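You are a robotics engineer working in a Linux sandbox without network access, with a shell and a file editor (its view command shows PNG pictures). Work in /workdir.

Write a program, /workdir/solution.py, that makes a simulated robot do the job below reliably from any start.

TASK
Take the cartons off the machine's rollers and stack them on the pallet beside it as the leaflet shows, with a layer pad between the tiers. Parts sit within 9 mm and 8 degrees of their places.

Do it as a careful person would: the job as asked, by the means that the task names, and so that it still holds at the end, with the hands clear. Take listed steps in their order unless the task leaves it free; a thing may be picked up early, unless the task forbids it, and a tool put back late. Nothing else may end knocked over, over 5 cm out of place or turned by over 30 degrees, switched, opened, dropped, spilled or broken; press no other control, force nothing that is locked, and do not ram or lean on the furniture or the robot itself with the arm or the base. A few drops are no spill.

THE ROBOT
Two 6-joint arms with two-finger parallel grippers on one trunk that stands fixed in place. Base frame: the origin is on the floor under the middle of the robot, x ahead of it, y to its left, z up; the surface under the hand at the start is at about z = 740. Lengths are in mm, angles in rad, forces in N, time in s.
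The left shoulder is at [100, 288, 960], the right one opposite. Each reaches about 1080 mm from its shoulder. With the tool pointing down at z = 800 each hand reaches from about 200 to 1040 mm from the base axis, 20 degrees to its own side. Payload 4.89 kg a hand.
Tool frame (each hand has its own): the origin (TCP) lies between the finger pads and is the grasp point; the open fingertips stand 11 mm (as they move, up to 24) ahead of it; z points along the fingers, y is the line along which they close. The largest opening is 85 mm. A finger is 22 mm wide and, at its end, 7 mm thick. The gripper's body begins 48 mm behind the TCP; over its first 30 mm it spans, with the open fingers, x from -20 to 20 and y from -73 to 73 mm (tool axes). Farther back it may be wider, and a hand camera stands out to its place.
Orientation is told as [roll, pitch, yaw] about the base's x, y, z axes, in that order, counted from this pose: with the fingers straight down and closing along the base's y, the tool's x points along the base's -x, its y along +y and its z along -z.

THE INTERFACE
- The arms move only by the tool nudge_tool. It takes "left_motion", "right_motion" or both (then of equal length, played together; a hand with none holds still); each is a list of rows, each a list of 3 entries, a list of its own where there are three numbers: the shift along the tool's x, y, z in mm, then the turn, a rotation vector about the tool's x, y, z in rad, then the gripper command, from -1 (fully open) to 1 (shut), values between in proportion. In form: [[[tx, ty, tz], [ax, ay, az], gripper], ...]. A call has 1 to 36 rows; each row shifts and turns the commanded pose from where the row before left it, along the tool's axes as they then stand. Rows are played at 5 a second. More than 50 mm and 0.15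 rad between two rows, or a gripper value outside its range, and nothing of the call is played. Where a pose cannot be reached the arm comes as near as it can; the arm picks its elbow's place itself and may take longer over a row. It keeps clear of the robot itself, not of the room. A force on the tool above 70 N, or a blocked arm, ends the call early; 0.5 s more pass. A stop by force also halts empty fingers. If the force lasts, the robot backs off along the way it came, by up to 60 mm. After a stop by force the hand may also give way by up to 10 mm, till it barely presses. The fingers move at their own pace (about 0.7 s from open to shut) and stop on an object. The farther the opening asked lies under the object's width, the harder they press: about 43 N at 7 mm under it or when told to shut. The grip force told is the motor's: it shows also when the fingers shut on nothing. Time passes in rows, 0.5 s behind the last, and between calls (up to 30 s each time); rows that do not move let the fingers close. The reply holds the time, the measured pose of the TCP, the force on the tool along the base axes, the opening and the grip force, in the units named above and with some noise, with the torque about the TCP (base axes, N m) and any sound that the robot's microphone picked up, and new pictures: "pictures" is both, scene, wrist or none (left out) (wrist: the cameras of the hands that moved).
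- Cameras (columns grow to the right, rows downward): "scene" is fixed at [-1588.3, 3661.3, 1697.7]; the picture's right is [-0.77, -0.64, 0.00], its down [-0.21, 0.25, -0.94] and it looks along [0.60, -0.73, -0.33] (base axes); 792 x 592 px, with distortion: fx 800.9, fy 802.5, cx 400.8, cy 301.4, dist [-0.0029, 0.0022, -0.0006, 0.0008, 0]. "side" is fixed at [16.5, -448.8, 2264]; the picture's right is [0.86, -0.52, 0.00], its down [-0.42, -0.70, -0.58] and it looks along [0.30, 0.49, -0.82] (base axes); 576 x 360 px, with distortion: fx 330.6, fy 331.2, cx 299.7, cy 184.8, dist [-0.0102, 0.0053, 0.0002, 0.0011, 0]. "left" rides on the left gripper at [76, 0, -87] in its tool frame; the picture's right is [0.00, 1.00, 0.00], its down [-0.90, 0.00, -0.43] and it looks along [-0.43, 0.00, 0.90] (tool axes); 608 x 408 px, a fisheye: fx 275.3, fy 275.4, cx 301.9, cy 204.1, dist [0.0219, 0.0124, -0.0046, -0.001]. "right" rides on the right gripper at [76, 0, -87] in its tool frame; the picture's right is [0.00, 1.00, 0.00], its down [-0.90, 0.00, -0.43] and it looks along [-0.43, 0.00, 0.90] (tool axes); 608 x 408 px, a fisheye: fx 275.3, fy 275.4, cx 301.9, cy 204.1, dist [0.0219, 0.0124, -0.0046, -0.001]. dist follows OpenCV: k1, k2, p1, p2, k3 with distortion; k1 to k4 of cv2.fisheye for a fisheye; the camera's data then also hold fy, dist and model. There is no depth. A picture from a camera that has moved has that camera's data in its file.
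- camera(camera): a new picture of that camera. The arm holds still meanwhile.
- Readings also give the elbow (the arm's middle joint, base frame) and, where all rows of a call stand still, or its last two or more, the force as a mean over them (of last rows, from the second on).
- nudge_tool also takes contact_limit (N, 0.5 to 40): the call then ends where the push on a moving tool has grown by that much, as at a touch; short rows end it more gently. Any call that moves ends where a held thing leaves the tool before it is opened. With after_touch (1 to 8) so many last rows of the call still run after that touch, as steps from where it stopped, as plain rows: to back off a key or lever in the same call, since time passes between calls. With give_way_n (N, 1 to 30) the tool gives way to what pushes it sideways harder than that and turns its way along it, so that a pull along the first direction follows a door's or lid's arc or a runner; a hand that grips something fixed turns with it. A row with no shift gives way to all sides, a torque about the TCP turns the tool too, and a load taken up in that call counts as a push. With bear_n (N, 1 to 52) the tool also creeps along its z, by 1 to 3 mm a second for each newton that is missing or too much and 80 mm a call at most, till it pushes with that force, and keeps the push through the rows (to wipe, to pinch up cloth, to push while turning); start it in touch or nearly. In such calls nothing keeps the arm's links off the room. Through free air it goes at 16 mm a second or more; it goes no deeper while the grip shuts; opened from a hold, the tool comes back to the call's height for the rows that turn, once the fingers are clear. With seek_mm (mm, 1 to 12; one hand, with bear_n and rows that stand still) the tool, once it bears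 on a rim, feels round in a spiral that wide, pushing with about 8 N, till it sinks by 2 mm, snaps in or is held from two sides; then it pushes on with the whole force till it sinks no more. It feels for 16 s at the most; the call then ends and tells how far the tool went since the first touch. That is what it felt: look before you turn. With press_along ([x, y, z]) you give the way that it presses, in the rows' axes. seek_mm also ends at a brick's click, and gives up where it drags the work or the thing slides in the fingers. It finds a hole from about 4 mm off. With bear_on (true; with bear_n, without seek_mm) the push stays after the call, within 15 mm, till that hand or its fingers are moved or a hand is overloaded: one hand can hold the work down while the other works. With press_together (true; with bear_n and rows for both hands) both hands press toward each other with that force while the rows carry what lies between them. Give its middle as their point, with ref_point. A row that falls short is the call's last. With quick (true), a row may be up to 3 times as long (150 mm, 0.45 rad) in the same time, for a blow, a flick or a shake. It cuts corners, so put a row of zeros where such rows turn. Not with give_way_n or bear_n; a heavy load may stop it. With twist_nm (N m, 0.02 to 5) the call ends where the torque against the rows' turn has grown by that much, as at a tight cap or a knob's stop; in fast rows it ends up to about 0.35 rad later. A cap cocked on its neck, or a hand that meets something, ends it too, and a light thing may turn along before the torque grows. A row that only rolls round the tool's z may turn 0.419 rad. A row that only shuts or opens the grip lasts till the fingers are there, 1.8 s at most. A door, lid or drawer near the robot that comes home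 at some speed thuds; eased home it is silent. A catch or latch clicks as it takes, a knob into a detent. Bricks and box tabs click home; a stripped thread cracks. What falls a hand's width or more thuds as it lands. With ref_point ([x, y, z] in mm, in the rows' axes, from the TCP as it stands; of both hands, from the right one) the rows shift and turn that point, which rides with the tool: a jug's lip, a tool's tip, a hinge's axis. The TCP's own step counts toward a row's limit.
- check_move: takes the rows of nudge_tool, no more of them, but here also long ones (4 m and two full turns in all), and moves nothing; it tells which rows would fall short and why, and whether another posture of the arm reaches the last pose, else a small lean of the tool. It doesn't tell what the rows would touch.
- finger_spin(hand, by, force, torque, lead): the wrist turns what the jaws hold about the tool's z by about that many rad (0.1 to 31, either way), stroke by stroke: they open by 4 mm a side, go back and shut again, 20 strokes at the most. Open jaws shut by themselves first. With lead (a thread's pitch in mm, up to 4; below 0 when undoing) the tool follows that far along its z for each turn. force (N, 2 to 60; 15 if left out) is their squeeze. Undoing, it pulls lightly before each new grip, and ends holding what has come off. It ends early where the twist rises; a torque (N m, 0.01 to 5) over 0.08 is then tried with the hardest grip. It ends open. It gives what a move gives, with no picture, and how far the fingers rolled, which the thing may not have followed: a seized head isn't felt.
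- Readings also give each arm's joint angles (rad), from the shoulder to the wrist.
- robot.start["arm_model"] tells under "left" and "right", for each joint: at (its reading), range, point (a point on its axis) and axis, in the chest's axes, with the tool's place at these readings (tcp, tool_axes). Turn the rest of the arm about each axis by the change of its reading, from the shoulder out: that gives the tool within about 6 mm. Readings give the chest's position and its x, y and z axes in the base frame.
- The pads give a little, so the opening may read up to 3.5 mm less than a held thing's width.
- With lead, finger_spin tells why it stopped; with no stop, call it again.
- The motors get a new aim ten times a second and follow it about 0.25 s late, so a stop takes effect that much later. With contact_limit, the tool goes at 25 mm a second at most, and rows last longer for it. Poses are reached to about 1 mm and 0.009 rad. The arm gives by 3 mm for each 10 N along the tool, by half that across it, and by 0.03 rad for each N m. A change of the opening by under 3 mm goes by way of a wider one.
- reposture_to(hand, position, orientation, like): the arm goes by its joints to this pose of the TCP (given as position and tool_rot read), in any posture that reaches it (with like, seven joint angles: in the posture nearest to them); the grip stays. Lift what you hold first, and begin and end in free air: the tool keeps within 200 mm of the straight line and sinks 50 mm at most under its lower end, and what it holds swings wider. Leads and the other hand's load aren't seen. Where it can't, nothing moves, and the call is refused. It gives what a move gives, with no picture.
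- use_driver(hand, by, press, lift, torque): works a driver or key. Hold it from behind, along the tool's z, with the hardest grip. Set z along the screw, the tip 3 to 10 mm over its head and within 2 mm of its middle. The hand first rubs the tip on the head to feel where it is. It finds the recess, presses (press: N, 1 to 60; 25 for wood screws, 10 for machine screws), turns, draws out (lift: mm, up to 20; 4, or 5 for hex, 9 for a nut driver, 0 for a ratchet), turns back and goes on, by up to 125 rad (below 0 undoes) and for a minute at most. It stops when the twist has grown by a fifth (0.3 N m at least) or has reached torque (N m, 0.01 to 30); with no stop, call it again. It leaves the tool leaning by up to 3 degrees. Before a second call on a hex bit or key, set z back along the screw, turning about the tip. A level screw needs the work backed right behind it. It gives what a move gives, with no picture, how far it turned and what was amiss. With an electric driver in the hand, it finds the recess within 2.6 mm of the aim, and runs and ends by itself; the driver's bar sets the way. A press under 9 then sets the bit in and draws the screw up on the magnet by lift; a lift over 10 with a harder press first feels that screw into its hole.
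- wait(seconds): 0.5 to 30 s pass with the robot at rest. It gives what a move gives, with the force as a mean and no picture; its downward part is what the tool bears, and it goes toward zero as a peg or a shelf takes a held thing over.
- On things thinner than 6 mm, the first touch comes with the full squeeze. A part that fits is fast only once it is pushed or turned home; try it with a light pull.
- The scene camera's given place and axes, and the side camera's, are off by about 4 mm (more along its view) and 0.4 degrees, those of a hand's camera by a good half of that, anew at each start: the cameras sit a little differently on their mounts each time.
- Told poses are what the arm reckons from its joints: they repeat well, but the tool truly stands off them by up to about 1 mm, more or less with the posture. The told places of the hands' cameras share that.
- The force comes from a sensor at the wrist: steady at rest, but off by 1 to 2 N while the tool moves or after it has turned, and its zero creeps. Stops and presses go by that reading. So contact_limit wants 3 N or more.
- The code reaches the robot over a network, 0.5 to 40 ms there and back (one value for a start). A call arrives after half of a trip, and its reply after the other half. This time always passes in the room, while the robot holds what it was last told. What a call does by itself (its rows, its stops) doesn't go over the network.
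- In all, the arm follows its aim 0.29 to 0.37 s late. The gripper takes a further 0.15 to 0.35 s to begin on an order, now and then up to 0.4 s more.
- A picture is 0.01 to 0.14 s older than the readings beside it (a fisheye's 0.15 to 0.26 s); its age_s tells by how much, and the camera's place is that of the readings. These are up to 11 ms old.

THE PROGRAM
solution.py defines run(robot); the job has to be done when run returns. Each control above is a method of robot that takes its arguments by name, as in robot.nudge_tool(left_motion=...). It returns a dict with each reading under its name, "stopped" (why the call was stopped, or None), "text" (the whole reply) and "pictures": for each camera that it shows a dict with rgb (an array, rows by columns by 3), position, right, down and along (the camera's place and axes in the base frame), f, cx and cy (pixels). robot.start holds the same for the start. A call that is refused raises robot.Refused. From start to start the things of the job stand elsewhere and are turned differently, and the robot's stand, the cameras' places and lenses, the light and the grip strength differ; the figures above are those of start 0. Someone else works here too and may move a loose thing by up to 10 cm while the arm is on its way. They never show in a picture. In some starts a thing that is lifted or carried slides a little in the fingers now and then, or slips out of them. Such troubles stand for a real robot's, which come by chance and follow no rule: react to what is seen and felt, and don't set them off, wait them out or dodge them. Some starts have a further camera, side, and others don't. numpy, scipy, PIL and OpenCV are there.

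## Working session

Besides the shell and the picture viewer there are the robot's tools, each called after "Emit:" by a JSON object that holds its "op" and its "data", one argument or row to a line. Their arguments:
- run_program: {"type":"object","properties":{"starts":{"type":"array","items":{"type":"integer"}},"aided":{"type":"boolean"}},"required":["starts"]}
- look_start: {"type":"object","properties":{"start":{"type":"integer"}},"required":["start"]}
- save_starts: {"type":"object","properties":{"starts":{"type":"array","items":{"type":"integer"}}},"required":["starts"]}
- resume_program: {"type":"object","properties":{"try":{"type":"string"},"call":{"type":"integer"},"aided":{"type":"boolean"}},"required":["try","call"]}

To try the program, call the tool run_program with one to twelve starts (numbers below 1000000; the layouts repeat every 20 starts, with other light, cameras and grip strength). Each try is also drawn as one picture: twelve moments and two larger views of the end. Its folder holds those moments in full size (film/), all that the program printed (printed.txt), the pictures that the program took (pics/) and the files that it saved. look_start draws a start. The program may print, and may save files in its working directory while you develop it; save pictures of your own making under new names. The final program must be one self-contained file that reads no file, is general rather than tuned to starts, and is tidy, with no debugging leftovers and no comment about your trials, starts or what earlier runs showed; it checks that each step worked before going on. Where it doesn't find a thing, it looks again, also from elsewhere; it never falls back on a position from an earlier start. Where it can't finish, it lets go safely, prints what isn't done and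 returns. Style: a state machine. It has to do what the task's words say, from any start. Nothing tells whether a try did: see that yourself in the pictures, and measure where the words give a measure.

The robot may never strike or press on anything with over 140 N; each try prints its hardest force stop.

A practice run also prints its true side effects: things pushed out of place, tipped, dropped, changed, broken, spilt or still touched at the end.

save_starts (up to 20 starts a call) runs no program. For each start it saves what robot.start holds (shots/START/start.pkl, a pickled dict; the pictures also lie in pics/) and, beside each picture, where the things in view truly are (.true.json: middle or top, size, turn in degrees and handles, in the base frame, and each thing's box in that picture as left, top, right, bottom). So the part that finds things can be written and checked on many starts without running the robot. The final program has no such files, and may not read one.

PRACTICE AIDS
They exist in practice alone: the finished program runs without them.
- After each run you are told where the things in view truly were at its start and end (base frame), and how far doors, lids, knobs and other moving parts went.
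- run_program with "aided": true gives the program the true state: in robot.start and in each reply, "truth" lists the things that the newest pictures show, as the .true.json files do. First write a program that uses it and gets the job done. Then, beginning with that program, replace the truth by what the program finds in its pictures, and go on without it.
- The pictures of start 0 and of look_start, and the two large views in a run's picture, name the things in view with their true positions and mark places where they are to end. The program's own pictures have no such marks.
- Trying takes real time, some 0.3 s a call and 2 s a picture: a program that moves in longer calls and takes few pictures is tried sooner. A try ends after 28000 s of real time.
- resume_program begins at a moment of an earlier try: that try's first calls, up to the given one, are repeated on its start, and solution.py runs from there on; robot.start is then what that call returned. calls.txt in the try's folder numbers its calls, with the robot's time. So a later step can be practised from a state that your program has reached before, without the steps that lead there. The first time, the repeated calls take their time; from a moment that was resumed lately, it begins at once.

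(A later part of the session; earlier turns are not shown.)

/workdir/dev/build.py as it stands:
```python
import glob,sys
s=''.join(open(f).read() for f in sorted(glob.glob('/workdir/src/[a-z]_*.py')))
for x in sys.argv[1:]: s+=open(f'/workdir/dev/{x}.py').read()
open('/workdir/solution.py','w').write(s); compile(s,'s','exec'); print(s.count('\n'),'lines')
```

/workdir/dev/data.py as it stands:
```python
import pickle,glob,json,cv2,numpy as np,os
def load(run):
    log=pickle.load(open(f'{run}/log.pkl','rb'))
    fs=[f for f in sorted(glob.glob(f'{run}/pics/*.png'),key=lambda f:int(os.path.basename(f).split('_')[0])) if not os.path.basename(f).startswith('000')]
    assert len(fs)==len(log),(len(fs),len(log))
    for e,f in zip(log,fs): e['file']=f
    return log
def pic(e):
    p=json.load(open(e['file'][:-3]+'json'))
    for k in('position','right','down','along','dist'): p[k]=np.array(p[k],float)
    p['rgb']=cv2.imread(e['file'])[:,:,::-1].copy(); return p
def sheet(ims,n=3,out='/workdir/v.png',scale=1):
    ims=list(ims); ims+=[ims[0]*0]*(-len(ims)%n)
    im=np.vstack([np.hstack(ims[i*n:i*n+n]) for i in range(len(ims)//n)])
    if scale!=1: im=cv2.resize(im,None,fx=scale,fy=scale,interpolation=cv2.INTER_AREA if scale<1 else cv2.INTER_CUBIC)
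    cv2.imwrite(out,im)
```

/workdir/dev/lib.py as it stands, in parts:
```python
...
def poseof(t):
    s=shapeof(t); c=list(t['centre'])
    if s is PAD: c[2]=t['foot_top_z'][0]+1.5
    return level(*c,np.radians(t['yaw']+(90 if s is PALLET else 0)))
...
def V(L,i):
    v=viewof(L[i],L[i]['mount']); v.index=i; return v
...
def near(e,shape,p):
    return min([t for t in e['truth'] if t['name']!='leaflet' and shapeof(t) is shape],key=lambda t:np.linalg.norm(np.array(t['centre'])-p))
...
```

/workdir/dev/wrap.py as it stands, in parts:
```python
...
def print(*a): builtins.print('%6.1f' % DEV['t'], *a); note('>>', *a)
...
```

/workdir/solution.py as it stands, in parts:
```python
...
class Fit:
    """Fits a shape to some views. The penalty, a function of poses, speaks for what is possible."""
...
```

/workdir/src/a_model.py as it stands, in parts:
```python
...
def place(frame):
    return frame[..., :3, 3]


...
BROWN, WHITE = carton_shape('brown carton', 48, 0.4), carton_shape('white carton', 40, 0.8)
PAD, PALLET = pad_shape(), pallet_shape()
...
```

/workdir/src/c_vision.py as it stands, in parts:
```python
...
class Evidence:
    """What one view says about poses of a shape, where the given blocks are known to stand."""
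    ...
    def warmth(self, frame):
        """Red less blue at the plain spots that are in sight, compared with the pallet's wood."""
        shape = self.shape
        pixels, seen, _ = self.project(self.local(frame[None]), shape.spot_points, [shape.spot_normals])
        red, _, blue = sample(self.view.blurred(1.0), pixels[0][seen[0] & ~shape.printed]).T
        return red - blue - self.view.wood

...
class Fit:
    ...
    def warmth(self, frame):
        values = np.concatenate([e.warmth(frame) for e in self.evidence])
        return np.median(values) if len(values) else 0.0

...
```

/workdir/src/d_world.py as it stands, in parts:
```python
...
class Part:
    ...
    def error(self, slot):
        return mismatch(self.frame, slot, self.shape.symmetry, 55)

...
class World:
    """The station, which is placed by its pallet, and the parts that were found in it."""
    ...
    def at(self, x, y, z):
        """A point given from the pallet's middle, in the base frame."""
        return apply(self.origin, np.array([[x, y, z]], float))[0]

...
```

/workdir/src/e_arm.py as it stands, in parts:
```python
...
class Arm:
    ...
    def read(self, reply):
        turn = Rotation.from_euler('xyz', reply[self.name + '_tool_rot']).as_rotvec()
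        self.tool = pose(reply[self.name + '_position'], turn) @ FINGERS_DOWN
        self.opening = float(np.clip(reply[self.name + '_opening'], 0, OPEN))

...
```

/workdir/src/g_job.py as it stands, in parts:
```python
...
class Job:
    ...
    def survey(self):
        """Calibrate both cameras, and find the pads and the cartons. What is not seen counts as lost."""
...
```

```bash
cd /workdir && cat dev/lib.py dev/bench_survey.py dev/sim_plan.py dev/ed.py dev/withleaf.py dev/leafsheet.py; cat /tmp/t9.py; ls runs/011_start104 | head -20
```

```text
import sys,glob,time; sys.path.insert(0,'/workdir/dev')
for f in sorted(glob.glob('/workdir/src/[a-z]_*.py')): exec(compile(open(f).read(),f,'exec'))
from data import load,pic,sheet
def toolof(e):
    T=pose(e['p']); T[:3,:3]=e['R']; return T
def viewof(e,mount=np.eye(4)): return View(pic(e),toolof(e),e['open'],mount,e.get('wood',0.13))
def shapeof(t): return {'small brown carton':BROWN,'small white carton':WHITE,'layer pad':PAD,'small pallet':PALLET}[t['name']]
def poseof(t):
    s=shapeof(t); c=list(t['centre'])
    if s is PAD: c[2]=t['foot_top_z'][0]+1.5
    return level(*c,np.radians(t['yaw']+(90 if s is PALLET else 0)))
def draw(v,items,k=2,mask=True):
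    im=v.rgb[:,:,::-1].astype(np.uint8).copy()
    if mask: im[~cv2.resize(v.clear.astype(np.uint8),(608,408),interpolation=0).astype(bool),0]=140
    im=cv2.resize(im,None,fx=k,fy=k,interpolation=cv2.INTER_CUBIC)
    for it in items:
        s,T=it[:2]; ev=Evidence(v,s,*it[2:3]); loc=ev.local(T[None]); cl,w=ev.lines(loc,0.8)
        px=v.pixels(apply(loc[0],s.line_points.reshape(-1,3))).reshape(-1,4,2)
        for p,c,ww in zip(px,cl[0],w[0]):
            if ww>0: cv2.polylines(im,[((p+.5)*k*16-8).astype(np.int32)],False,(0,255,0) if c>.45 else (0,255,255) if c>.25 else (0,0,255),1,cv2.LINE_AA,4)
    return im
SH={s.name:s for s in (BROWN,WHITE,PAD)}
def V(L,i):
    v=viewof(L[i],L[i]['mount']); v.index=i; return v
def worldof(e):
    W=World(e["pallet"])
    for n,f,l in e['parts']:
        W.parts.append(Part(SH[n],f)); W.parts[-1].lost=l
    return W
def near(e,shape,p):
    return min([t for t in e['truth'] if t['name']!='leaflet' and shapeof(t) is shape],key=lambda t:np.linalg.norm(np.array(t['centre'])-p))
np.set_printoptions(precision=1,suppress=True,linewidth=170)
exec(open('/workdir/dev/lib.py').read())
for r in sys.argv[1:]:
    L=load(r); S=[i for i,e in enumerate(L) if e['tag']=='SURVEY']; e=L[S[-1]+1]; W=World(e['pallet']); t0=time.time()
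    W.survey([PAD],[V(L,i) for i in S[4:6]],W.at(-20,-330,0),(180,170),2)
    vs=[V(L,i) for i in S[10:14]]
    W.survey([BROWN,WHITE],vs,W.at(-20,340,0),(160,165),12); geo=[p.shape for p in W.parts]; W.sort_cartons(vs)
    truth=dict(truth=sum((L[i]['truth'] or [] for i in S),[]))
    if not truth['truth']: print(r,len(W.parts),'geo agrees',sum(g is p.shape for g,p in zip(geo,W.parts))); continue
    err=[p.error(poseof(near(truth,p.shape,place(p.frame)))) for p in W.parts]
    print(r,len(W.parts),'geo agrees',sum(g is p.shape for g,p in zip(geo,W.parts)),np.array(err),'%.0fs'%(time.time()-t0))
exec(open('/workdir/dev/lib.py').read())
# planning chains without the robot: the part jumps to each plan's target
class FakeRobot:
    Refused=KeyError
    start={k+n:v for k,p in(('left',[430,560,1090]),('right',[430,-560,1090])) for n,v in(('_position',p),('_tool_rot',[0,0,0]),('_opening',85))}
Arm.reaches=lambda s,w: True
Job.use=lambda s,a: setattr(s,'arm',a)
def fresh(px,py,done=0):
    j=Job(FakeRobot); W=j.world=World(level(px,py,759)); kinds='BWBBBWBBWWBB'
    for k,(y,x) in zip(kinds,grid((214,298,382,466),(-138,-20,98))):
        s=BROWN if k=='B' else WHITE; W.parts.append(Part(s,level(*W.at(x,y,792+s.half[2]))))
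    W.parts+=[Part(PAD,level(*W.at(-110,-260,741.5),.2)),Part(PAD,level(*W.at(110,-280,741.5)))]
    for _ in range(done):
        shape,free,settled=W.progress(); p=next(p for p in W.parts if p.shape is shape and p not in settled); p.frame=free[0]
    return j
def d(W,f): return '%s yaw %.0f tilt %.0f'%(W.local(f).round(),np.degrees(yaw_of(f)),np.degrees(tilt_of(f)))
def chain(j,until,show=False,most=8):
    W=j.world; out=[]
    for n in range(most):
        shape,free,settled=W.progress()
        if len(settled)>=until: return True,out
        t0=time.time(); p=next(filter(None,j.options(shape,free,settled)),None)
        if p is None: out.append('NONE %.0fs'%(time.time()-t0)); return False,out
        out.append('%s %s %s lean %.2f %.2f -> %s %.0fs'%(p.arm.name,'drag' if p.shifts else 'take',d(W,p.part.frame),lean_of(p.pick),lean_of(p.put),d(W,p.target),time.time()-t0)); p.part.frame=p.target
    return False,out
class Ed:
    def __init__(s,p): s.p='/workdir/'+p; s.t=open(s.p).read()
    def rep(s,a,b): assert s.t.count(a)==1,(s.t.count(a),a); s.t=s.t.replace(a,b); return s
    def cut(s,a,b,new):
        i=s.t.index(a); j=s.t.index(b,i+1) if b else len(s.t); s.t=s.t[:i]+new+s.t[j:]; return s
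    def save(s): open(s.p,'w').write(s.t)
LEAF = 1
import cv2,glob,sys,numpy as np
sys.path.insert(0,'/workdir/dev'); from data import sheet
ims=[]
for r in sys.argv[1:]:
    f=sorted(glob.glob(r+'/pics/*right.png'),key=lambda f:int(f.split('/')[-1].split('_')[0]))[-1]
    im=cv2.resize(cv2.imread(f)[10:260,90:490],None,fx=1.5,fy=1.5,interpolation=cv2.INTER_CUBIC); cv2.putText(im,r[-3:],(5,20),0,.7,(0,0,255),2); ims.append(im)
sheet(ims,3)
exec(open('/workdir/dev/sim_plan.py').read())
R=lambda a,b=0: pose(turn=(0,b,0))@pose(turn=(a,0,0))
H=np.pi/2
cases={
 'side rollers':(2,(0,230),0.3,R(H)), 'upside rollers':(6,(-60,235),1.4,R(np.pi)), 'end gap':(7,(-40,132),0.1,R(0,H)), 'end gap2':(11,(60,132),0.1+H,R(0,H)),
 'flat gap':(6,(-20,134),0.0,R(0)), 'side gap':(11,(30,134),0.0,R(H)), 'upside gap':(7,(30,134),0.0,R(np.pi)), 'lean gap':(2,(-57,140),H,R(0,-.5)),
 'hole':(3,(0,0),0.0,R(0,H)), 'on top':(2,(20,-40),0.7,R(0)), 'beside':(1,(-138,328),0.0,R(0)), 'beside far':(0,(98,268),0.0,R(0)),
 'front':(12,(-150,0),1.5,R(H)), 'behind':(12,(150,-20),1.5,R(-H)), 'right':(12,(0,-135),0.1,R(np.pi)), 'on whites':(4,(98,340),1.2,R(0))}
px,py=[(735,-132),(535,18),(535,-132),(735,18)][int(sys.argv[1])]
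for name,(done,xy,yaw,rot) in cases.items():
    j=fresh(px,py,done); W=j.world; shape,free,settled=W.progress()
    if shape is PAD: shape=BROWN
    p=next(p for p in W.parts if p.shape is shape and p not in settled); p.lost=True
    p.frame=Relief(W.blocks(),-2).rest((level(*W.at(*xy,0),yaw)@rot)[None],shape.hull)[0]; p.lost=False
    ok,out=chain(j,done+1 if 'beside' not in name else 10,most=8 if 'beside' not in name else 16)
    print(name,ok,len(out))
    if not ok or len(sys.argv)>2: print('   '+'\n   '.join(out))
calls.txt
film
film.png
log.pkl
out.txt
pics
printed.txt
solution.py
```

```bash
cd /workdir && cat > dev/bench_survey.py <<'EOF'
exec(open('/workdir/dev/lib.py').read())
for r in sys.argv[1:]:
    L=load(r); S=[i for i,e in enumerate(L) if e['tag']=='SURVEY']; e=L[S[-1]+1]; W=World(e['pallet']); t0=time.time()
    def VV(i):
        v=V(L,i)
        if 'wood' not in L[i]:
            cal=[V(L,k) for k in (S[:4] if L[i]['hand']=='right' else S[6:10])]
            v.wood=0.13+Fit(PALLET,[Evidence(c,PALLET) for c in cal]).warmth(e['pallet'])
        return v
    pv=[VV(i) for i in S[4:6]]; vs=[VV(i) for i in S[10:14]]
    a=[W.survey([PAD],pv,W.at(-20,-300,0),(190,180))]
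    b=[W.survey([BROWN,WHITE],vs,W.at(-20,340,0),(160,165))]
    truth=dict(truth=sum((L[i]['truth'] or [] for i in S),[]))
    if not truth['truth']: print(r,a,b,len(W.parts)); continue
    err=[p.error(poseof(near(truth,p.shape,place(p.frame)))) for p in W.parts]
    print(r,a,b,len(W.parts),np.array(err),'%.0fs'%(time.time()-t0))
EOF
export OMP_NUM_THREADS=1; (python3 dev/bench_survey.py runs/011_start100 runs/011_start104 > /tmp/a.txt 2>&1 &  python3 dev/bench_survey.py runs/011_start105 runs/011_start109 > /tmp/b.txt 2>&1; wait); cat /tmp/a.txt /tmp/b.txt
```

```text
runs/011_start100 [True] [False] 13 [1.2 0.2 1.4 1.  0.9 1.7 1.2 0.9 1.8 1.1 1.3 1.  0.8] 11s
runs/011_start104 [True] [False] 13 [0.7 1.2 1.6 1.  1.8 0.9 1.5 0.6 0.6 1.4 0.9 2.3 1. ] 10s
runs/011_start105 [True] [False] 13 [0.8 1.4 0.9 0.9 0.8 1.1 0.8 0.7 0.9 1.3 1.  1.  0.8] 11s
runs/011_start109 [True] [True] 14 [1.  1.6 1.  1.  0.5 1.  0.9 1.  0.7 0.7 0.6 0.9 0.4 1. ] 11s
```

```bash
cd /workdir && sed -i 's/b=\[W.survey(\[BROWN,WHITE\],vs,W.at(-20,340,0),(160,165))\]/b=[W.survey([BROWN,WHITE],vs,W.at(-20,340,0),(160,165)) for _ in range(2)]/' dev/bench_survey.py && sed -i "s/print(r,a,b,len(W.parts),np.array(err)/print(r,a,b,len(W.parts),W.parts[-1].shape.name,W.local(W.parts[-1].frame),np.array(err)/" dev/bench_survey.py; export OMP_NUM_THREADS=1; (python3 dev/bench_survey.py runs/011_start100 runs/011_start104 > /tmp/a.txt 2>&1 &  python3 dev/bench_survey.py runs/011_start105 runs/011_start109 > /tmp/b.txt 2>&1; wait); cat /tmp/a.txt /tmp/b.txt
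```

```text
runs/011_start100 [True] [False, True] 14 brown carton [-137.2  306.4  816. ] [1.2 0.2 1.4 1.  0.9 1.7 1.2 0.9 1.8 1.1 1.3 1.  0.8 0.8] 14s
runs/011_start104 [True] [False, True] 14 brown carton [-135.7  214.8  816. ] [0.8 1.2 1.6 0.9 1.8 0.9 0.9 1.6 0.8 1.4 0.9 2.4 0.6 2.1] 13s
runs/011_start105 [True] [False, True] 14 brown carton [-137.8  214.1  816. ] [0.8 1.4 0.9 0.9 0.8 1.1 0.8 0.7 0.9 1.3 1.  1.  0.8 0.7] 14s
runs/011_start109 [True] [True, True] 14 brown carton [-140.   396.3  816. ] [0.9 1.6 1.  1.  0.5 1.  0.9 0.4 1.  0.8 0.6 1.  0.7 0.9] 13s
```

```bash
cd /workdir && python3 dev/build.py wrap withleaf
```

```text
1695 lines
```

Emit:
{"op": "run_program", "data": {
  "starts": [110,111,112,114],
  "aided": true
}}

```text
start 110: the program ran to its end; ended at 640 s after 458 calls; force stops 0; side effects: none; picture: runs/013_start110/film.png
truly, at the start (base frame, mm): small brown carton middle [497.0, 82.0, 816.0], turned 0.0 degrees; small brown carton middle [733.0, 82.0, 816.0], turned 1.0 degrees; small brown carton middle [615.0, 334.0, 816.0], turned 1.0 degrees; small brown carton middle [497.0, 250.0, 816.0], turned 1.0 degrees; layer pad middle [541.0, -409.0, 751.0], turned -92.0 degrees; small brown carton middle [733.0, 334.0, 816.0], turned 1.0 degrees; small brown carton middle [615.0, 250.0, 816.0], turned 1.0 degrees; small brown carton middle [497.0, 166.0, 816.0], turned 1.0 degrees; small brown carton middle [615.0, 166.0, 816.0], turned 0.0 degrees; layer pad middle [730.0, -405.0, 751.0], turned -90.0 degrees; small white carton middle [497.0, 334.0, 812.0], turned 1.0 degrees; small white carton middle [615.0, 82.0, 812.0], turned 1.0 degrees; small white carton middle [733.0, 250.0, 812.0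], turned 0.0 degrees; small white carton middle [733.0, 166.0, 812.0], turned -1.0 degrees; small pallet middle [635.0, -132.0, 759.0], turned -90.0 degrees
truly, at the end (base frame, mm): small brown carton middle [692.0, -162.0, 802.0], turned -90.0 degrees; small brown carton middle [611.0, -192.0, 802.0], turned 0.0 degrees; small brown carton middle [692.0, -106.0, 853.0], turned -90.0 degrees; small brown carton middle [578.0, -161.0, 853.0], turned -90.0 degrees; layer pad middle [636.0, -132.0, 837.0], turned -90.0 degrees; small brown carton middle [609.0, -76.0, 853.0], turned 0.0 degrees; small brown carton middle [663.0, -190.0, 853.0], turned 0.0 degrees; small brown carton middle [581.0, -104.0, 802.0], turned 91.0 degrees; small brown carton middle [664.0, -75.0, 802.0], turned 0.0 degrees; layer pad middle [637.0, -132.0, 888.0], turned -90.0 degrees; small white carton middle [663.0, -76.0, 900.0], turned 0.0 degrees; small white carton middle [692.0, -160.0, 900.0], turned -90.0 degrees; small white carton middle [579.0, -105.0, 900.0], turned -90.0 degrees; small white carton middle [609.0, -189.0, 900.0], turned 0.0 degrees; leaflet middle [958.0, -356.0, 873.0], turned -94.0 degrees
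 180.2 The brown carton has slid in the fingers.
 183.8 The brown carton has slid in the fingers.
 190.5 The brown carton touched 6 mm early.
 195.3 The brown carton has slid in the fingers.
 202.0 The brown carton touched 9 mm early.
 210.2 The brown carton has slid in the fingers.
 282.0 The brown carton has slid in the fingers.
 284.8 The brown carton has slid in the fingers.
 631.9 The stack is built.

start 111: the program ran to its end; ended at 610 s after 435 calls; force stops 0; side effects: none; picture: runs/013_start111/film.png
truly, at the start (base frame, mm): small brown carton middle [447.0, 132.0, 816.0], turned 0.0 degrees; small brown carton middle [683.0, 132.0, 816.0], turned 1.0 degrees; small brown carton middle [565.0, 384.0, 816.0], turned 1.0 degrees; small brown carton middle [447.0, 300.0, 816.0], turned 1.0 degrees; layer pad middle [470.0, -393.0, 751.0], turned 94.0 degrees; small brown carton middle [683.0, 384.0, 816.0], turned 1.0 degrees; small brown carton middle [565.0, 300.0, 816.0], turned 1.0 degrees; small brown carton middle [447.0, 216.0, 816.0], turned 1.0 degrees; small brown carton middle [565.0, 216.0, 816.0], turned 0.0 degrees; layer pad middle [680.0, -371.0, 751.0], turned -93.0 degrees; small white carton middle [447.0, 384.0, 812.0], turned 1.0 degrees; small white carton middle [565.0, 132.0, 812.0], turned 1.0 degrees; small white carton middle [683.0, 300.0, 812.0], turned 0.0 degrees; small white carton middle [683.0, 216.0, 812.0], turned -1.0 degrees; small pallet middle [585.0, -82.0, 759.0], turned -90.0 degrees
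truly, at the end (base frame, mm): small brown carton middle [641.0, -110.0, 802.0], turned -90.0 degrees; small brown carton middle [558.0, -140.0, 802.0], turned 0.0 degrees; small brown carton middle [641.0, -56.0, 853.0], turned -90.0 degrees; small brown carton middle [528.0, -109.0, 853.0], turned -90.0 degrees; layer pad middle [585.0, -82.0, 837.0], turned 90.0 degrees; small brown carton middle [557.0, -26.0, 853.0], turned 0.0 degrees; small brown carton middle [612.0, -140.0, 853.0], turned 0.0 degrees; small brown carton middle [527.0, -56.0, 802.0], turned -90.0 degrees; small brown carton middle [611.0, -25.0, 802.0], turned 0.0 degrees; layer pad middle [585.0, -82.0, 888.0], turned -90.0 degrees; small white carton middle [611.0, -26.0, 900.0], turned 0.0 degrees; small white carton middle [641.0, -109.0, 900.0], turned -90.0 degrees; small white carton middle [527.0, -55.0, 900.0], turned -90.0 degrees; small white carton middle [557.0, -140.0, 900.0], turned 0.0 degrees; leaflet middle [897.0, -421.0, 873.0], turned -85.0 degrees
 206.3 The brown carton touched 35 mm early.
 214.2 The brown carton touched 33 mm early.
 373.2 The brown carton slipped out of the fingers.
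 602.3 The stack is built.

start 112: the program ran to its end; ended at 117 s after 90 calls; force stops 0; side effects: none; picture: runs/013_start112/film.png
truly, at the start (base frame, mm): small brown carton middle [447.0, 232.0, 816.0], turned 0.0 degrees; small brown carton middle [683.0, 232.0, 816.0], turned 1.0 degrees; small brown carton middle [565.0, 484.0, 816.0], turned 1.0 degrees; small brown carton middle [447.0, 400.0, 816.0], turned 1.0 degrees; layer pad middle [470.0, -325.0, 751.0], turned 6.0 degrees; small brown carton middle [683.0, 484.0, 816.0], turned 1.0 degrees; small brown carton middle [565.0, 400.0, 816.0], turned 1.0 degrees; small brown carton middle [447.0, 316.0, 816.0], turned 1.0 degrees; small brown carton middle [565.0, 316.0, 816.0], turned 0.0 degrees; layer pad middle [674.0, -265.0, 751.0], turned -86.0 degrees; small white carton middle [447.0, 484.0, 812.0], turned 1.0 degrees; small white carton middle [565.0, 232.0, 812.0], turned 1.0 degrees; small white carton middle [683.0, 400.0, 812.0], turned 0.0 degrees; small white carton middle [683.0, 316.0, 812.0], turned -1.0 degrees; small pallet middle [585.0, 18.0, 759.0], turned -90.0 degrees
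truly, at the end (base frame, mm): small brown carton middle [447.0, 232.0, 816.0], turned 0.0 degrees; small brown carton middle [683.0, 232.0, 816.0], turned 1.0 degrees; small brown carton middle [565.0, 484.0, 816.0], turned 1.0 degrees; small brown carton middle [447.0, 400.0, 816.0], turned 1.0 degrees; layer pad middle [470.0, -325.0, 751.0], turned 6.0 degrees; small brown carton middle [683.0, 484.0, 816.0], turned 1.0 degrees; small brown carton middle [565.0, 400.0, 816.0], turned 1.0 degrees; small brown carton middle [447.0, 316.0, 816.0], turned 1.0 degrees; small brown carton middle [565.0, 316.0, 816.0], turned 0.0 degrees; layer pad middle [674.0, -265.0, 751.0], turned -86.0 degrees; small white carton middle [447.0, 484.0, 812.0], turned 1.0 degrees; small white carton middle [565.0, 232.0, 812.0], turned 1.0 degrees; small white carton middle [683.0, 400.0, 812.0], turned 0.0 degrees; small white carton middle [683.0, 316.0, 812.0], turned -1.0 degrees; leaflet middle [886.0, -323.0, 873.0], turned -88.0 degrees
  34.6 The right arm stopped: stopped in row 15 (right hand): the arm was blocked; the commanded pose is now the measured one
  35.5 The right arm stopped: stopped in row 3 (right hand): the arm was blocked; the commanded pose is now the measured one
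  72.2 The right arm stopped: stopped in row 15 (right hand): the arm was blocked; the commanded pose is now the measured one
  73.2 The right arm stopped: stopped in row 3 (right hand): the arm was blocked; the commanded pose is now the measured one
 110.0 The right arm stopped: stopped in row 15 (right hand): the arm was blocked; the commanded pose is now the measured one
 111.3 Not done, because it took too many attempts: only 0 of the 12 cartons and 2 pads are in their places.
 113.4 The right arm stopped: stopped in row 5 (right hand): the arm was blocked; the commanded pose is now the measured one

start 114: the program ran to its end; ended at 593 s after 419 calls; force stops 0; side effects: none; picture: runs/013_start114/film.png
truly, at the start (base frame, mm): small brown carton middle [597.0, 182.0, 816.0], turned 0.0 degrees; small brown carton middle [833.0, 182.0, 816.0], turned 1.0 degrees; small brown carton middle [715.0, 434.0, 816.0], turned 1.0 degrees; small brown carton middle [597.0, 350.0, 816.0], turned 1.0 degrees; layer pad middle [626.0, -329.0, 751.0], turned -89.0 degrees; small brown carton middle [833.0, 434.0, 816.0], turned 1.0 degrees; small brown carton middle [715.0, 350.0, 816.0], turned 1.0 degrees; small brown carton middle [597.0, 266.0, 816.0], turned 1.0 degrees; small brown carton middle [715.0, 266.0, 816.0], turned 0.0 degrees; layer pad middle [836.0, -261.0, 751.0], turned 163.0 degrees; small white carton middle [597.0, 434.0, 812.0], turned 1.0 degrees; small white carton middle [715.0, 182.0, 812.0], turned 1.0 degrees; small white carton middle [833.0, 350.0, 812.0], turned 0.0 degrees; small white carton middle [833.0, 266.0, 812.0], turned -1.0 degrees; small pallet middle [735.0, -32.0, 759.0], turned -90.0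 degrees
truly, at the end (base frame, mm): small brown carton middle [790.0, -60.0, 802.0], turned -90.0 degrees; small brown carton middle [709.0, -89.0, 802.0], turned 0.0 degrees; small brown carton middle [791.0, -6.0, 853.0], turned -90.0 degrees; small brown carton middle [678.0, -60.0, 853.0], turned -90.0 degrees; layer pad middle [735.0, -32.0, 837.0], turned -90.0 degrees; small brown carton middle [709.0, 24.0, 853.0], turned 0.0 degrees; small brown carton middle [763.0, -90.0, 853.0], turned 1.0 degrees; small brown carton middle [677.0, -6.0, 802.0], turned -90.0 degrees; small brown carton middle [763.0, 24.0, 802.0], turned 0.0 degrees; layer pad middle [735.0, -31.0, 888.0], turned 180.0 degrees; small white carton middle [762.0, 25.0, 900.0], turned 0.0 degrees; small white carton middle [791.0, -59.0, 900.0], turned -90.0 degrees; small white carton middle [677.0, -5.0, 900.0], turned -90.0 degrees; small white carton middle [709.0, -90.0, 900.0], turned 0.0 degrees; leaflet middle [1072.0, -283.0, 873.0], turned -92.0 degrees
 225.3 The fingers did not close on the pad.
 395.4 The brown carton has slid in the fingers.
 583.2 The stack is built.
```

```bash
cd /workdir && cat runs/013_start112/out.txt | head -60; cat runs/013_start112/calls.txt | head -40
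```

```text
   0.0 FIND_PALLET call 0 cpu 0
   3.0 SURVEY call 1 cpu 1
  34.6 STOPPED stopped in row 15 (right hand): the arm was blocked; the commanded pose is now the measured one
  34.6 >> The right arm stopped: stopped in row 15 (right hand): the arm was blocked; the commanded pose is now the measured one
  34.6 RECOVER call 26 cpu 3
  35.5 STOPPED stopped in row 3 (right hand): the arm was blocked; the commanded pose is now the measured one
  35.5 >> The right arm stopped: stopped in row 3 (right hand): the arm was blocked; the commanded pose is now the measured one
  35.5 RECOVER call 28 cpu 3
  36.9 SURVEY call 30 cpu 3
  72.2 STOPPED stopped in row 15 (right hand): the arm was blocked; the commanded pose is now the measured one
  72.2 >> The right arm stopped: stopped in row 15 (right hand): the arm was blocked; the commanded pose is now the measured one
  72.2 RECOVER call 55 cpu 5
  73.2 STOPPED stopped in row 3 (right hand): the arm was blocked; the commanded pose is now the measured one
  73.2 >> The right arm stopped: stopped in row 3 (right hand): the arm was blocked; the commanded pose is now the measured one
  73.2 RECOVER call 57 cpu 5
  74.5 SURVEY call 59 cpu 5
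 110.0 STOPPED stopped in row 15 (right hand): the arm was blocked; the commanded pose is now the measured one
 110.0 >> The right arm stopped: stopped in row 15 (right hand): the arm was blocked; the commanded pose is now the measured one
 110.0 RECOVER call 84 cpu 6
 111.3 FINISH call 86 cpu 6
 111.3 >> Not done, because it took too many attempts: only 0 of the 12 cartons and 2 pads are in their places.
 113.4 STOPPED stopped in row 5 (right hand): the arm was blocked; the commanded pose is now the measured one
 113.4 >> The right arm stopped: stopped in row 5 (right hand): the arm was blocked; the commanded pose is now the measured one
1 3.0 s nudge_tool
2 3.0 s check_move
3 4.8 s nudge_tool
4 5.8 s wait
5 5.8 s camera
6 5.9 s check_move
7 9.6 s nudge_tool
8 10.7 s wait
9 10.7 s camera
10 10.8 s check_move
11 16.5 s nudge_tool
12 17.5 s wait
13 17.5 s camera
14 17.6 s check_move
15 20.9 s nudge_tool
16 22.0 s wait
17 22.0 s camera
18 23.1 s check_move
19 26.1 s nudge_tool
20 27.1 s wait
21 27.1 s camera
22 27.2 s check_move
23 29.7 s nudge_tool
24 30.7 s wait
25 30.7 s camera
26 34.6 s nudge_tool
27 34.6 s check_move
28 35.5 s nudge_tool
29 35.6 s check_move
30 36.9 s nudge_tool
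31 37.0 s check_move
32 42.5 s nudge_tool
33 43.5 s wait
34 43.5 s camera
35 43.6 s check_move
36 47.3 s nudge_tool
37 48.3 s wait
38 48.4 s camera
39 48.5 s check_move
40 54.2 s nudge_tool
```

View /workdir/runs/013_start112/film.png

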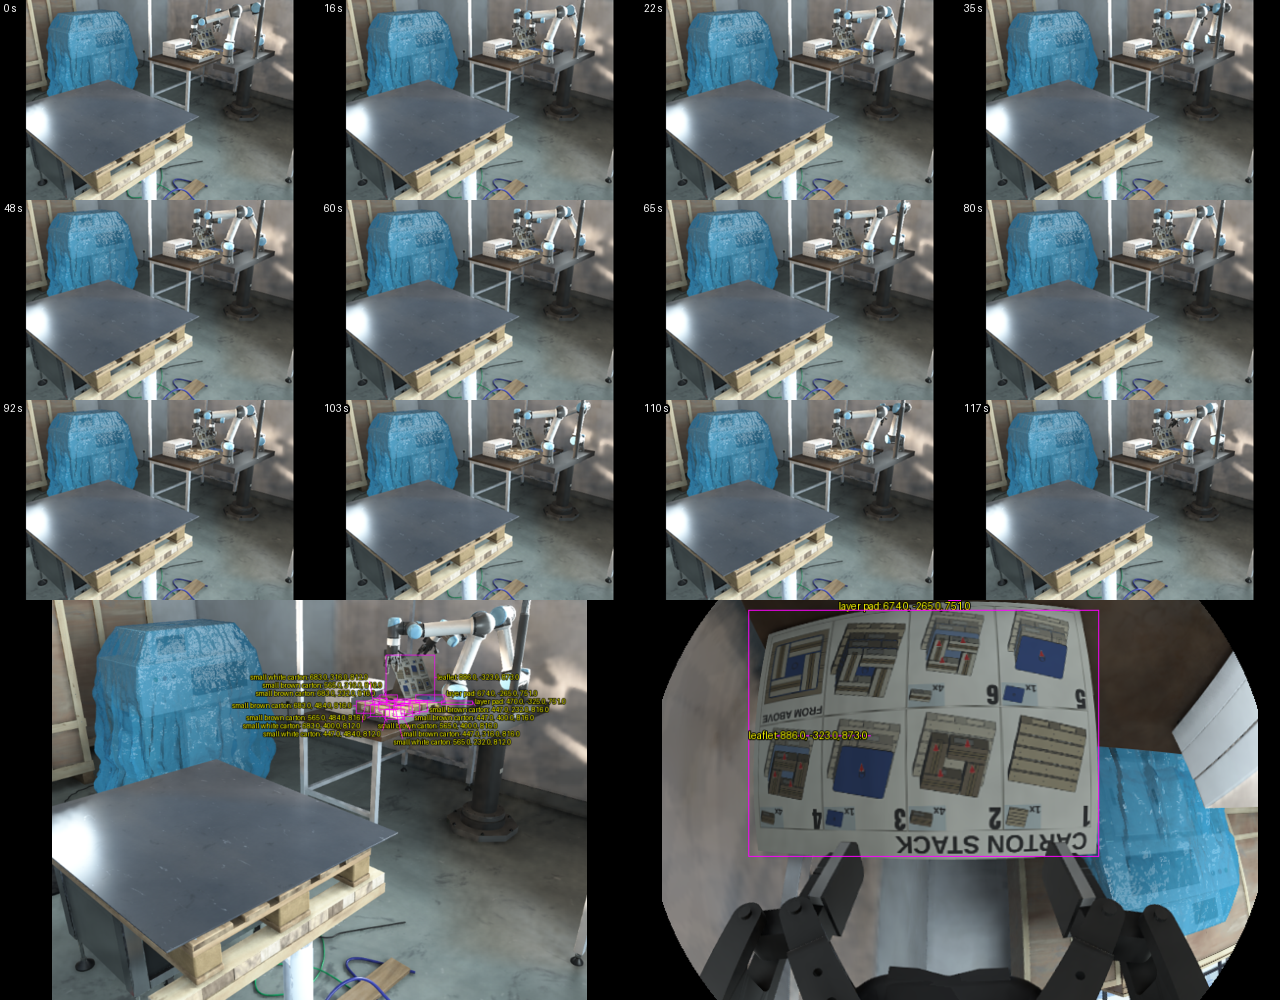

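```bash
cd /workdir && ls runs/013_start112/film runs/013_start112/pics | head -50; python3 - <<'EOF'
import cv2,glob,numpy as np
fs=sorted(glob.glob('/workdir/runs/013_start112/film/*'))
ims=[cv2.imread(f) for f in fs]
print([i.shape for i in ims][:2])
h,w=ims[0].shape[:2]
out=[cv2.resize(ims[k][0:int(h*.5),int(w*.5):],None,fx=2,fy=2,interpolation=cv2.INTER_CUBIC) for k in (0,3,7,10)]
cv2.imwrite('/workdir/v.png',np.vstack([np.hstack(out[:2]),np.hstack(out[2:])]))
EOF
cat runs/013_start112/pics/000_*.json | head -80
```

```text
runs/013_start112/film:
00_0s.png
01_16s.png
02_22s.png
03_35s.png
04_48s.png
05_60s.png
06_65s.png
07_80s.png
08_92s.png
09_103s.png
10_110s.png
11_117s.png

runs/013_start112/pics:
000_left.json
000_left.png
000_right.json
000_right.png
000_scene.json
000_scene.png
000_side.json
000_side.png
006_right.json
006_right.png
010_right.json
010_right.png
015_right.json
015_right.png
020_right.json
020_right.png
025_right.json
025_right.png
029_right.json
029_right.png
040_right.json
040_right.png
045_right.json
045_right.png
050_right.json
050_right.png
055_right.json
055_right.png
060_right.json
060_right.png
064_right.json
064_right.png
075_right.json
075_right.png
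080_right.json
[(400, 640, 3), (400, 640, 3)]
{"position": [420.2, 515.4, 1103.5], "right": [0.0025, 1.0, 0.0019], "down": [0.9037, -0.003, 0.4282], "along": [0.4282, 0.0007, -0.9037], "f": 275.3, "cx": 301.9, "cy": 204.1, "fy": 275.4, "dist": [0.0219, 0.0124, -0.0046, -0.001], "model": "fisheye", "age_s": 0.164}{"position": [478.7, -83.5, 1128.9], "right": [0.0012, 1.0, 0.0034], "down": [0.9032, -0.0025, 0.4294], "along": [0.4294, 0.0026, -0.9032], "f": 275.3, "cx": 301.9, "cy": 204.1, "fy": 275.4, "dist": [0.0219, 0.0124, -0.0046, -0.001], "model": "fisheye", "age_s": 0.203}{"position": [-1490.2, 3220.2, 1694.3], "right": [-0.7295, -0.684, 0.0], "down": [-0.278, 0.2965, -0.9137], "along": [0.6249, -0.6665, -0.4064], "f": 800.9, "cx": 400.8, "cy": 301.4, "fy": 802.5, "dist": [-0.0029, 0.0022, -0.0006, 0.0008, 0], "model": "radial", "age_s": 0.073}{"position": [-2157.7, 4083.8, 1874.9], "right": [-0.7578, -0.6524, 0.0], "down": [-0.2007, 0.2332, -0.9515], "along": [0.6208, -0.7211, -0.3077], "f": 488.9, "cx": 299.7, "cy": 184.8, "fy": 489.8, "dist": [-0.0102, 0.0053, 0.0002, 0.0011, 0], "model": "radial", "age_s": 0.068}
```

View /workdir/v.png

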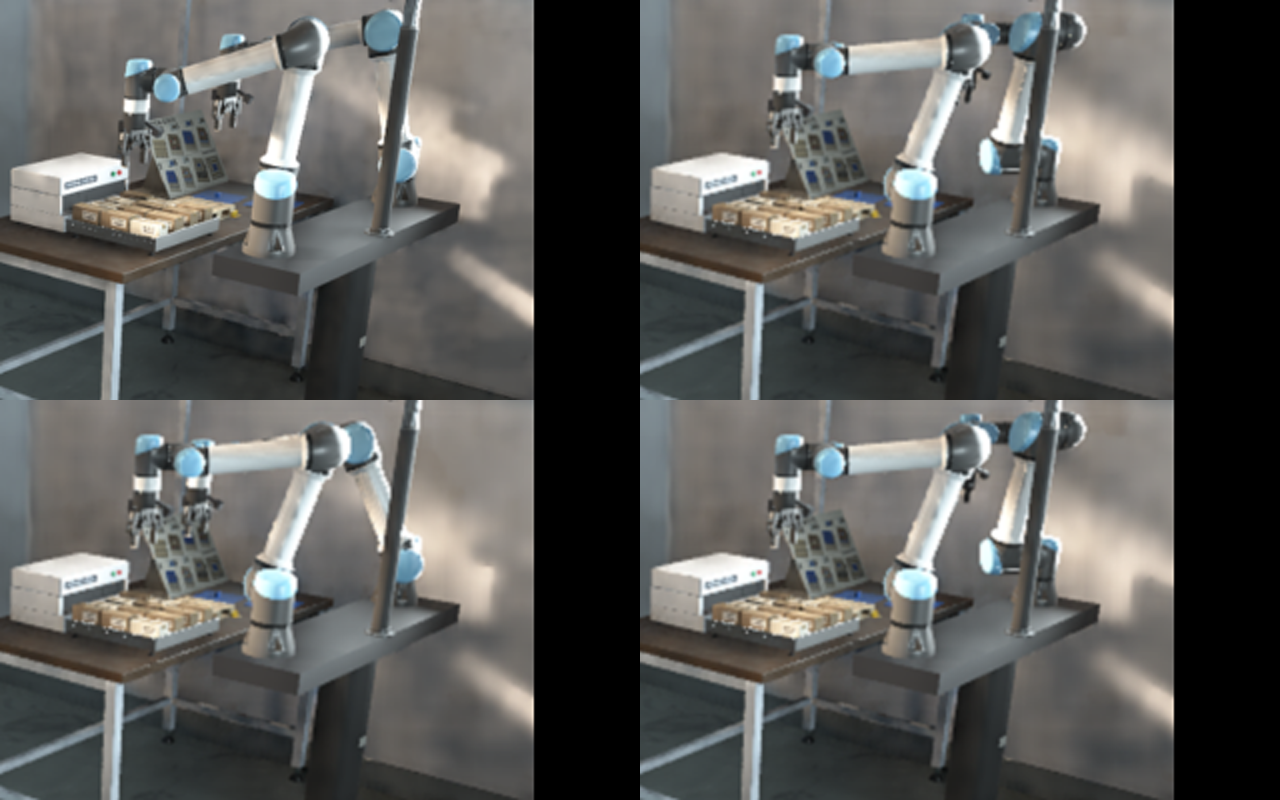

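```bash
cd /workdir && cp solution.py /tmp/sol_013.py && cat > solution.py <<'EOF'
import cv2, numpy as np
def run(robot):
    print(robot.start['text'])
    for c in ('scene','side','right'):
        r = robot.camera(camera=c)
    print(robot.wait(seconds=1)['text'])
EOF
```

```text
(no output)
```

Emit:
{"op": "resume_program", "data": {
  "try": "runs/013_start112",
  "call": 26
}}

```text
start 112: the program ran to its end; ended at 36 s after 4 calls; force stops 0; side effects: none; picture: runs/014_start112/film.png
truly, at the start (base frame, mm): small brown carton middle [447.0, 232.0, 816.0], turned 0.0 degrees; small brown carton middle [683.0, 232.0, 816.0], turned 1.0 degrees; small brown carton middle [565.0, 484.0, 816.0], turned 1.0 degrees; small brown carton middle [447.0, 400.0, 816.0], turned 1.0 degrees; layer pad middle [470.0, -325.0, 751.0], turned 6.0 degrees; small brown carton middle [683.0, 484.0, 816.0], turned 1.0 degrees; small brown carton middle [565.0, 400.0, 816.0], turned 1.0 degrees; small brown carton middle [447.0, 316.0, 816.0], turned 1.0 degrees; small brown carton middle [565.0, 316.0, 816.0], turned 0.0 degrees; layer pad middle [674.0, -265.0, 751.0], turned -86.0 degrees; small white carton middle [447.0, 484.0, 812.0], turned 1.0 degrees; small white carton middle [565.0, 232.0, 812.0], turned 1.0 degrees; small white carton middle [683.0, 400.0, 812.0], turned 0.0 degrees; small white carton middle [683.0, 316.0, 812.0], turned -1.0 degrees; small pallet middle [585.0, 18.0, 759.0], turned -90.0 degrees
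truly, at the end (base frame, mm): small brown carton middle [447.0, 232.0, 816.0], turned 0.0 degrees; small brown carton middle [683.0, 232.0, 816.0], turned 1.0 degrees; small brown carton middle [565.0, 484.0, 816.0], turned 1.0 degrees; small brown carton middle [447.0, 400.0, 816.0], turned 1.0 degrees; layer pad middle [470.0, -325.0, 751.0], turned 6.0 degrees; small brown carton middle [683.0, 484.0, 816.0], turned 1.0 degrees; small brown carton middle [565.0, 400.0, 816.0], turned 1.0 degrees; small brown carton middle [447.0, 316.0, 816.0], turned 1.0 degrees; small brown carton middle [565.0, 316.0, 816.0], turned 0.0 degrees; layer pad middle [674.0, -265.0, 751.0], turned -86.0 degrees; small white carton middle [447.0, 484.0, 812.0], turned 1.0 degrees; small white carton middle [565.0, 232.0, 812.0], turned 1.0 degrees; small white carton middle [683.0, 400.0, 812.0], turned 0.0 degrees; small white carton middle [683.0, 316.0, 812.0], turned -1.0 degrees
t: 34.6
left_position: [429.9, 560.2, 1089.7]
left_tool_rot: [0.0, 0.002, -0.002]
left_force: [-0.4, 0.2, 0.1]
left_moment: [-0.03, -0.04, -0.01]
left_opening: 85.2
left_grip_force: 0.0
left_joint angles: [-0.707, -0.281, 0.0, 1.944, 1.663, 1.571, -0.709]
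left_elbow: [-24.9, 338.1, 1368.0]
right_position: [442.3, -547.5, 1086.9]
right_tool_rot: [0.002, -0.009, 0.003]
right_force: [0.8, 0.8, -0.2]
right_moment: [-0.13, 0.14, -0.01]
right_opening: 85.2
right_grip_force: 0.1
right_joint angles: [-0.665, -0.267, 0.0, 1.944, 1.684, 1.564, -0.67]
right_elbow: [-24.1, -344.7, 1370.1]
right joints allow a turn about the tool's z of: [3.665, -2.269]
the right forearm leant on something, up to 21 N
chest position: [0.1, 0.2, 959.9]
chest axes: [[1.0, 0.0, -0.0001], [0.0, 1.0, -0.0003], [0.0001, 0.0003, 1.0]]
stops so far: 1
stopped in row 15 (right hand): the arm was blocked; the commanded pose is now the measured one
t: 36.2
left_position: [429.7, 560.1, 1089.9]
left_tool_rot: [0.0, 0.0, -0.002]
left_force: [-0.2, 0.1, -0.2]
left_mean force: [-0.14, 0.07, 0.03]
left_moment: [-0.02, -0.01, -0.02]
left_opening: 85.2
left_grip_force: 0.1
left_joint angles: [-0.707, -0.281, 0.0, 1.944, 1.663, 1.571, -0.71]
left_elbow: [-24.9, 338.1, 1368.0]
right_position: [442.3, -547.5, 1087.1]
right_tool_rot: [0.0, -0.009, 0.003]
right_force: [0.6, 0.9, -0.4]
right_mean force: [0.61, 0.76, -0.04]
right_moment: [-0.14, 0.09, 0.0]
right_opening: 85.2
right_grip_force: 0.2
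right_joint angles: [-0.665, -0.265, 0.0, 1.944, 1.682, 1.566, -0.668]
right_elbow: [-24.0, -346.1, 1369.8]
the right forearm leant on something, up to 8 N
chest position: [-0.1, 0.0, 959.9]
chest axes: [[1.0, 0.0, 0.0001], [0.0, 1.0, -0.0001], [-0.0001, 0.0001, 1.0]]
stops so far: 1
```

```bash
cd /workdir && ls runs/014_start112/pics; python3 - <<'EOF'
import cv2,glob,numpy as np
d='/workdir/runs/014_start112/pics/'
fs=sorted(glob.glob(d+'*.png'))
sc=cv2.imread([f for f in fs if 'scene' in f][-1]); ri=cv2.imread([f for f in fs if 'right' in f][-1]); si=cv2.imread([f for f in fs if 'side' in f][-1])
a=cv2.resize(sc[0:300,392:792],None,fx=2,fy=2,interpolation=cv2.INTER_CUBIC)
out=np.zeros((1010,1410,3),np.uint8); out[:600,:800]=a; out[:408,800:1408]=ri; out[600:960,:576]=si
out[410:1010,800:1400]=cv2.resize(si[40:240,200:400],None,fx=3,fy=3,interpolation=cv2.INTER_CUBIC)
cv2.imwrite('/workdir/v.png',out)
EOF
```

```text
033_scene.json
033_scene.png
034_side.json
034_side.png
035_right.json
035_right.png
```

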